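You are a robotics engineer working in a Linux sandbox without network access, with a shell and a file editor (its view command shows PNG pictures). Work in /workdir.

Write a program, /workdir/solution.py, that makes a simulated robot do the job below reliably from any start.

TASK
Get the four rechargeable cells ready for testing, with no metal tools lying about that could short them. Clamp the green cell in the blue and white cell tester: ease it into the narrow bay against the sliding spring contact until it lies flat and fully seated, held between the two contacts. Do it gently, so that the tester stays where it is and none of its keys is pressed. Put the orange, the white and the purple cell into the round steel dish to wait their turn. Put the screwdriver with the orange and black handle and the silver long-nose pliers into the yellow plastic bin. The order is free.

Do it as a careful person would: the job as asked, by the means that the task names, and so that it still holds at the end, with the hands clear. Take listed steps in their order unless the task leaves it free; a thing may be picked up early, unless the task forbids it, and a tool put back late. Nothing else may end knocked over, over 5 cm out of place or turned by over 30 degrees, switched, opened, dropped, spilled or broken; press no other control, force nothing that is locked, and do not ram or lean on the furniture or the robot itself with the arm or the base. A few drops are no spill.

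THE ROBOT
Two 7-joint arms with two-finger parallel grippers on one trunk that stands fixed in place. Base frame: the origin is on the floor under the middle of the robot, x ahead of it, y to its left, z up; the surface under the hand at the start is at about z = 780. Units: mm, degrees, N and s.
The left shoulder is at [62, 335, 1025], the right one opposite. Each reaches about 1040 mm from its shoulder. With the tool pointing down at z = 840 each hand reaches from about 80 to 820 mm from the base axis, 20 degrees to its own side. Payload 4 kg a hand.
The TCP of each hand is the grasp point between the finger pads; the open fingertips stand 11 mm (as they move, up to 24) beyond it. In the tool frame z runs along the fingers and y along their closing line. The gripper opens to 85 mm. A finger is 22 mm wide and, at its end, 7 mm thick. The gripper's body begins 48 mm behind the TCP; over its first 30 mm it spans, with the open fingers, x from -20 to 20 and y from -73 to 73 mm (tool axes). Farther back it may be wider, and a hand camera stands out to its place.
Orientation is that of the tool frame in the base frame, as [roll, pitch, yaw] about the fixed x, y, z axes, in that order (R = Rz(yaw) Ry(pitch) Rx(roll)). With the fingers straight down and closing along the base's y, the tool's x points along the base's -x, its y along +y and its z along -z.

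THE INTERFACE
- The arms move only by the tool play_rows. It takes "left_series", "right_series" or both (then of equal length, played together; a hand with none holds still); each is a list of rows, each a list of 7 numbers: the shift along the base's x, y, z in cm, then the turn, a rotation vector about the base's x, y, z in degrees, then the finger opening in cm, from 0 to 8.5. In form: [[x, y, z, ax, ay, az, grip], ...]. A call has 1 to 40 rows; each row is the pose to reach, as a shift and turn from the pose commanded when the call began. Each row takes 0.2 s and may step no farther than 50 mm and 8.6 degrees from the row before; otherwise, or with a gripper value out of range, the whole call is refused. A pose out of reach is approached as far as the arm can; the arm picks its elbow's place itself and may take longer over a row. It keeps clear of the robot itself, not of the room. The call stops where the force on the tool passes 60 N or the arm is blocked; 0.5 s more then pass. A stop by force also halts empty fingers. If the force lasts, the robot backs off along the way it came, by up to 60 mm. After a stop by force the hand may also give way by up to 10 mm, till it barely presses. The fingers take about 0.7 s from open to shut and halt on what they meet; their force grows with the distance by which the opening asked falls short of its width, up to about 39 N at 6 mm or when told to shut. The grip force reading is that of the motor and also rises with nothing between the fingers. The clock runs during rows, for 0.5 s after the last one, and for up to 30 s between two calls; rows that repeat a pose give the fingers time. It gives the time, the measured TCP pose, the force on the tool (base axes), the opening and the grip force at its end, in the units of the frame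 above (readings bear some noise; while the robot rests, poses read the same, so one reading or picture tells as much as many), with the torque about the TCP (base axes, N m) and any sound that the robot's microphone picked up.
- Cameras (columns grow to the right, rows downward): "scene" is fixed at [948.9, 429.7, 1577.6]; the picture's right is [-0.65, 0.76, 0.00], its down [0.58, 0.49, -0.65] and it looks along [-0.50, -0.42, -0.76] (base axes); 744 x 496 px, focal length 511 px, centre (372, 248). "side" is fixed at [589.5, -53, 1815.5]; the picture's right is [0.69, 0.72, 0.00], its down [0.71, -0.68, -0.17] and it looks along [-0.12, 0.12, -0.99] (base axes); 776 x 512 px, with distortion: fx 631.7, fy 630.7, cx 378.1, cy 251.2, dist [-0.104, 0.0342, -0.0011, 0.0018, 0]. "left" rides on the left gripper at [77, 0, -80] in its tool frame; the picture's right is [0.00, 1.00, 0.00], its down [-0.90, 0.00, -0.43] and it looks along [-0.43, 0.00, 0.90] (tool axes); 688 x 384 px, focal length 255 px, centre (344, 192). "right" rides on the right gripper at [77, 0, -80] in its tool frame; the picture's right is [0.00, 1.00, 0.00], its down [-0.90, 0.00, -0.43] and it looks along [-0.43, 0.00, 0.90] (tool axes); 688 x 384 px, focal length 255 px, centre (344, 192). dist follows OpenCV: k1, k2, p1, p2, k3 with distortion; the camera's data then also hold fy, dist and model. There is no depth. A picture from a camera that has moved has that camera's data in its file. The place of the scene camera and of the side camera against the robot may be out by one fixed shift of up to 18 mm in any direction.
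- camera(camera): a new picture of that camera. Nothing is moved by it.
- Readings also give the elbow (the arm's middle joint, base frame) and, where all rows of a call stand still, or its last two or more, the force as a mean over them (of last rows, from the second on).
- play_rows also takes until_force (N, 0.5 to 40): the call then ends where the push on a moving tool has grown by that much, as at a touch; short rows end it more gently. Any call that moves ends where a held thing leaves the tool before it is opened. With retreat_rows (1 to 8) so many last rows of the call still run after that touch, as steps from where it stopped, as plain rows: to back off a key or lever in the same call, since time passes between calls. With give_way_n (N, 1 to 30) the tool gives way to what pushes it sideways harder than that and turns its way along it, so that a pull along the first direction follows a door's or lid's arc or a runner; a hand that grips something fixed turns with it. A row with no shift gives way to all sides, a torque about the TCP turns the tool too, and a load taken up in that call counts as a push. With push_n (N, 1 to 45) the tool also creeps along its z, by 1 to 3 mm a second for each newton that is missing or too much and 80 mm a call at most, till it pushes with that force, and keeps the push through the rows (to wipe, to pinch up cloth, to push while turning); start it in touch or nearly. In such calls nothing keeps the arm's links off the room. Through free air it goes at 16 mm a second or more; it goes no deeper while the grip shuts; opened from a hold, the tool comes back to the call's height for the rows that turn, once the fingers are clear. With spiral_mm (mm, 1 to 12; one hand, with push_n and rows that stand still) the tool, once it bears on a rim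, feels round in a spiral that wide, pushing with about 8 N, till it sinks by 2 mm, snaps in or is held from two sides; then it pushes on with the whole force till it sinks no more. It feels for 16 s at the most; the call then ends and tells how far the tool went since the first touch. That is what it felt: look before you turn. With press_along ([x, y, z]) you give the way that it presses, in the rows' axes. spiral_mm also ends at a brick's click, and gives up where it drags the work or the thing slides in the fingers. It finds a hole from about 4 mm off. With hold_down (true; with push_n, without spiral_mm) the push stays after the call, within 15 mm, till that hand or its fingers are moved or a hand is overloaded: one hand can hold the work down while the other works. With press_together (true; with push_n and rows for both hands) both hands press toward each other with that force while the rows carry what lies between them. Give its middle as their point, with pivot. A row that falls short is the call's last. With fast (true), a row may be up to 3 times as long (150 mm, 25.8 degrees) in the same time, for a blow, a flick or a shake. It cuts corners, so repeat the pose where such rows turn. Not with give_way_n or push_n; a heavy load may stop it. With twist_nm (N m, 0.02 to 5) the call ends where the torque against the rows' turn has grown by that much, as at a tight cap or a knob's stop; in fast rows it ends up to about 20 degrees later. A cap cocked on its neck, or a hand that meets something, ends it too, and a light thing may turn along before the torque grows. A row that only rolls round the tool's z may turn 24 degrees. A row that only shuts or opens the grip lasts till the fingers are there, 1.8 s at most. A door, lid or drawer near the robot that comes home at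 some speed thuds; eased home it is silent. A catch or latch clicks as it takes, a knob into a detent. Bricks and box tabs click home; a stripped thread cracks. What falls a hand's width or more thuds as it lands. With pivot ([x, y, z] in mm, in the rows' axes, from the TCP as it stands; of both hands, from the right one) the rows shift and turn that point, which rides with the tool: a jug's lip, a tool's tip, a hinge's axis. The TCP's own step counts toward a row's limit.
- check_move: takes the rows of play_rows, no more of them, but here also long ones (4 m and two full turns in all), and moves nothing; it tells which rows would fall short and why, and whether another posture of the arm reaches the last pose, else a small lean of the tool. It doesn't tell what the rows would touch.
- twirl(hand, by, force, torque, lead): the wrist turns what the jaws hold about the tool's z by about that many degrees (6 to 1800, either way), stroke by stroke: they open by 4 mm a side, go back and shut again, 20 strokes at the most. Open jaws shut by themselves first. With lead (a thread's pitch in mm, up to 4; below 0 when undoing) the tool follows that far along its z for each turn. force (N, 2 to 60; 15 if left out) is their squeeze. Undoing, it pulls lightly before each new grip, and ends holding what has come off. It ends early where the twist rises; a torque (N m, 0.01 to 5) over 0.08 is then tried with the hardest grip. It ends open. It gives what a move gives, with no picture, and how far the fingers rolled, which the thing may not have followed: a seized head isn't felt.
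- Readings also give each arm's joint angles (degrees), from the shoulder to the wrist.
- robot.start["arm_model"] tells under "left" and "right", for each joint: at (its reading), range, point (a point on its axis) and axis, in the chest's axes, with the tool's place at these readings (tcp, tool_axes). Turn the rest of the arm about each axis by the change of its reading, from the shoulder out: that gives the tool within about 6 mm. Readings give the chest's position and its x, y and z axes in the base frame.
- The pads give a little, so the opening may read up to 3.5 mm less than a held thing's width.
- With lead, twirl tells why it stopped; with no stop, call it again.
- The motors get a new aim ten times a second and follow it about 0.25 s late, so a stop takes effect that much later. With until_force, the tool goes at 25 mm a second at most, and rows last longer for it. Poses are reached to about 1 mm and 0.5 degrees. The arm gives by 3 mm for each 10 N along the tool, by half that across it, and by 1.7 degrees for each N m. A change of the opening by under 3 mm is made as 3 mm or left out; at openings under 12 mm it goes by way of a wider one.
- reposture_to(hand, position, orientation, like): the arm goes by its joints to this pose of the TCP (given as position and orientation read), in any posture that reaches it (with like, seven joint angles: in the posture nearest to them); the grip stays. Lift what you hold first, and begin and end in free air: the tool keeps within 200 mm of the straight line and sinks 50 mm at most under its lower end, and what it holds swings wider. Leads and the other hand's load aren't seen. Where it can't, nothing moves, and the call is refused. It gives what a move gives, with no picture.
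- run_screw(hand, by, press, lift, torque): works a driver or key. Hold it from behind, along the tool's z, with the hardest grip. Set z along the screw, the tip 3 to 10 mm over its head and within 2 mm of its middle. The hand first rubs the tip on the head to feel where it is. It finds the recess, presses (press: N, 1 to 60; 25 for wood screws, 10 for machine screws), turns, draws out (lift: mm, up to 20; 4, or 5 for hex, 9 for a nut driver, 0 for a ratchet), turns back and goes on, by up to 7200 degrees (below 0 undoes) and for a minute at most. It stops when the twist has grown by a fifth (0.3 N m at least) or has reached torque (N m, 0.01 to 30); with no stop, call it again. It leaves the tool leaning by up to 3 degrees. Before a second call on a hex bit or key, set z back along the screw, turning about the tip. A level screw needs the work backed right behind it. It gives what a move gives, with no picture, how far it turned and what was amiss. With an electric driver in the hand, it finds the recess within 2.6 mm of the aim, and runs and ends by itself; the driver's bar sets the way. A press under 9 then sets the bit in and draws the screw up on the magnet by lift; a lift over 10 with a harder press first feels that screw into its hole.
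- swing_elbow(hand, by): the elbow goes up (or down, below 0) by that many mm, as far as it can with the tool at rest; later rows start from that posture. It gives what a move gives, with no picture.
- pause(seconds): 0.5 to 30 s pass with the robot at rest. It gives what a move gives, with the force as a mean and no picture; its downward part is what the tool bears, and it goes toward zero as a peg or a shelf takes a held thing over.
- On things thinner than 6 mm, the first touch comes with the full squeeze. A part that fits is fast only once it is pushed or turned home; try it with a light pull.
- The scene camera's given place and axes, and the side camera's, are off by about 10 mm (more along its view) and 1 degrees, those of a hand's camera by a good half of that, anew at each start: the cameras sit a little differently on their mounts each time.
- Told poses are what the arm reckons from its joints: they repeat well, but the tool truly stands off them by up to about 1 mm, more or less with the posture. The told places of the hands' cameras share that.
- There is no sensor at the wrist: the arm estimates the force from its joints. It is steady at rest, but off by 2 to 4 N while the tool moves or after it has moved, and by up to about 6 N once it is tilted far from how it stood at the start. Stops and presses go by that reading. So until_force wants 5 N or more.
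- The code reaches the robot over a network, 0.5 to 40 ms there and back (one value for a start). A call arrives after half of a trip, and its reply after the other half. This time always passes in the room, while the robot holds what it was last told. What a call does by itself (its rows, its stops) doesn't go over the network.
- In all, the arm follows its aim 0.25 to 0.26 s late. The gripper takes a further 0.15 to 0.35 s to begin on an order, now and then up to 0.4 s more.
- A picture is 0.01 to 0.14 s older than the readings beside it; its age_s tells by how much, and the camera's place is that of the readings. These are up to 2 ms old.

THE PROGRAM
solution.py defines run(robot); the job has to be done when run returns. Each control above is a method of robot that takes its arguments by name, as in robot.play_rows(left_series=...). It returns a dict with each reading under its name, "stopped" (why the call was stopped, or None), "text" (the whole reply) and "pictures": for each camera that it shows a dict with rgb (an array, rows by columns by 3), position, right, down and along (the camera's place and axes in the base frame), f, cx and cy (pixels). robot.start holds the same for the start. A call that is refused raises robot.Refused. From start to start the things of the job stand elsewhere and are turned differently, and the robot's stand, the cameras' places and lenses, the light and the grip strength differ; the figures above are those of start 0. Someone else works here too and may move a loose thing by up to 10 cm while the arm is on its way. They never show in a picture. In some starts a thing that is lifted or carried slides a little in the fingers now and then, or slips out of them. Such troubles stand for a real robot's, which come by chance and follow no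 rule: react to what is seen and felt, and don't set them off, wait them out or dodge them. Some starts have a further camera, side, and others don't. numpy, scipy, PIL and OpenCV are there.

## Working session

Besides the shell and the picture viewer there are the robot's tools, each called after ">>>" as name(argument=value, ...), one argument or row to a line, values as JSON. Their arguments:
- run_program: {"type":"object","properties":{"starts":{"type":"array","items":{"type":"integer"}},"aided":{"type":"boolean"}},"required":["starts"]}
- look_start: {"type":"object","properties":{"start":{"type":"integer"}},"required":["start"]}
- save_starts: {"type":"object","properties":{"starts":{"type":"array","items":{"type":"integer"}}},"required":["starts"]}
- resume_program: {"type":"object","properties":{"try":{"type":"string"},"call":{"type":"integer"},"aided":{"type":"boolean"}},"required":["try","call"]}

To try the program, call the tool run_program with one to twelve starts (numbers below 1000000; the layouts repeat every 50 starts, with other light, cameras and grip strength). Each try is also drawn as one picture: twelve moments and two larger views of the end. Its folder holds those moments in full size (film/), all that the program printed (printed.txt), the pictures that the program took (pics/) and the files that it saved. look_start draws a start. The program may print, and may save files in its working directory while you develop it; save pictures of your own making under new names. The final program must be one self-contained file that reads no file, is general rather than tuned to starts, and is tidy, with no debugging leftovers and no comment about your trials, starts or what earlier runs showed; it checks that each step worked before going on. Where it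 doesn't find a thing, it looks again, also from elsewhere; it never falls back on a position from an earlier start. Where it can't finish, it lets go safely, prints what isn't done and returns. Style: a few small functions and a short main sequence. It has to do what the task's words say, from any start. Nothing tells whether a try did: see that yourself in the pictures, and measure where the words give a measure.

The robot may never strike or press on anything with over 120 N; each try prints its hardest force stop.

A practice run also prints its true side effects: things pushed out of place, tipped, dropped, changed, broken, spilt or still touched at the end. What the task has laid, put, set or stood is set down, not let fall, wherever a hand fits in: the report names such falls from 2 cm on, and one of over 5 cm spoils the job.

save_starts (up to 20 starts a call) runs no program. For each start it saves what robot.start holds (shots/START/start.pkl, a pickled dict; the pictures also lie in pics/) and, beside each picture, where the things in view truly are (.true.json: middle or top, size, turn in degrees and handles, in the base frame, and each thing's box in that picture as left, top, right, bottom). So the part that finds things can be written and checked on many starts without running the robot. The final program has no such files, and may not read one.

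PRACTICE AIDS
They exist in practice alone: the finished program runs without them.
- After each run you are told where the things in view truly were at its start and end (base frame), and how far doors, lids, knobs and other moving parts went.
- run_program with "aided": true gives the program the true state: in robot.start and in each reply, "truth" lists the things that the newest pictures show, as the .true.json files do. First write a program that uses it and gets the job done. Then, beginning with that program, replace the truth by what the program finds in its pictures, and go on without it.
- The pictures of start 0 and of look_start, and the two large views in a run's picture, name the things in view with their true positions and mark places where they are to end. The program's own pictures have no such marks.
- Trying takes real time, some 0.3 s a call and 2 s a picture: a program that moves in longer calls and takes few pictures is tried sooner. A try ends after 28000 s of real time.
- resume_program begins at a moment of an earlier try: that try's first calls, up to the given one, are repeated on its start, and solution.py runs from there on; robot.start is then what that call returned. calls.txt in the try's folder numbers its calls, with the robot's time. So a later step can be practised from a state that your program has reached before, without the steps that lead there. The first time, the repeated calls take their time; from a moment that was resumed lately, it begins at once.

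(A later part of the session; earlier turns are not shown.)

View /workdir/view/a.jpg

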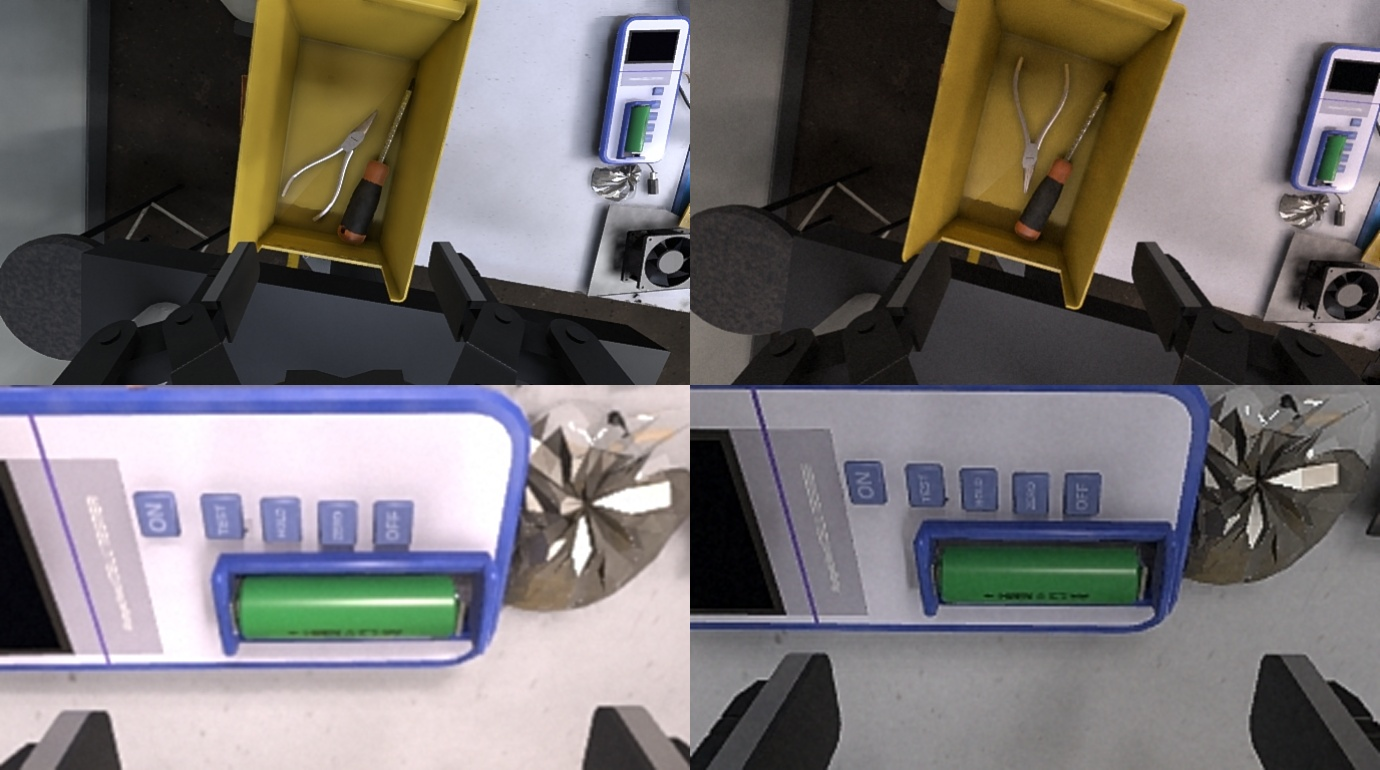

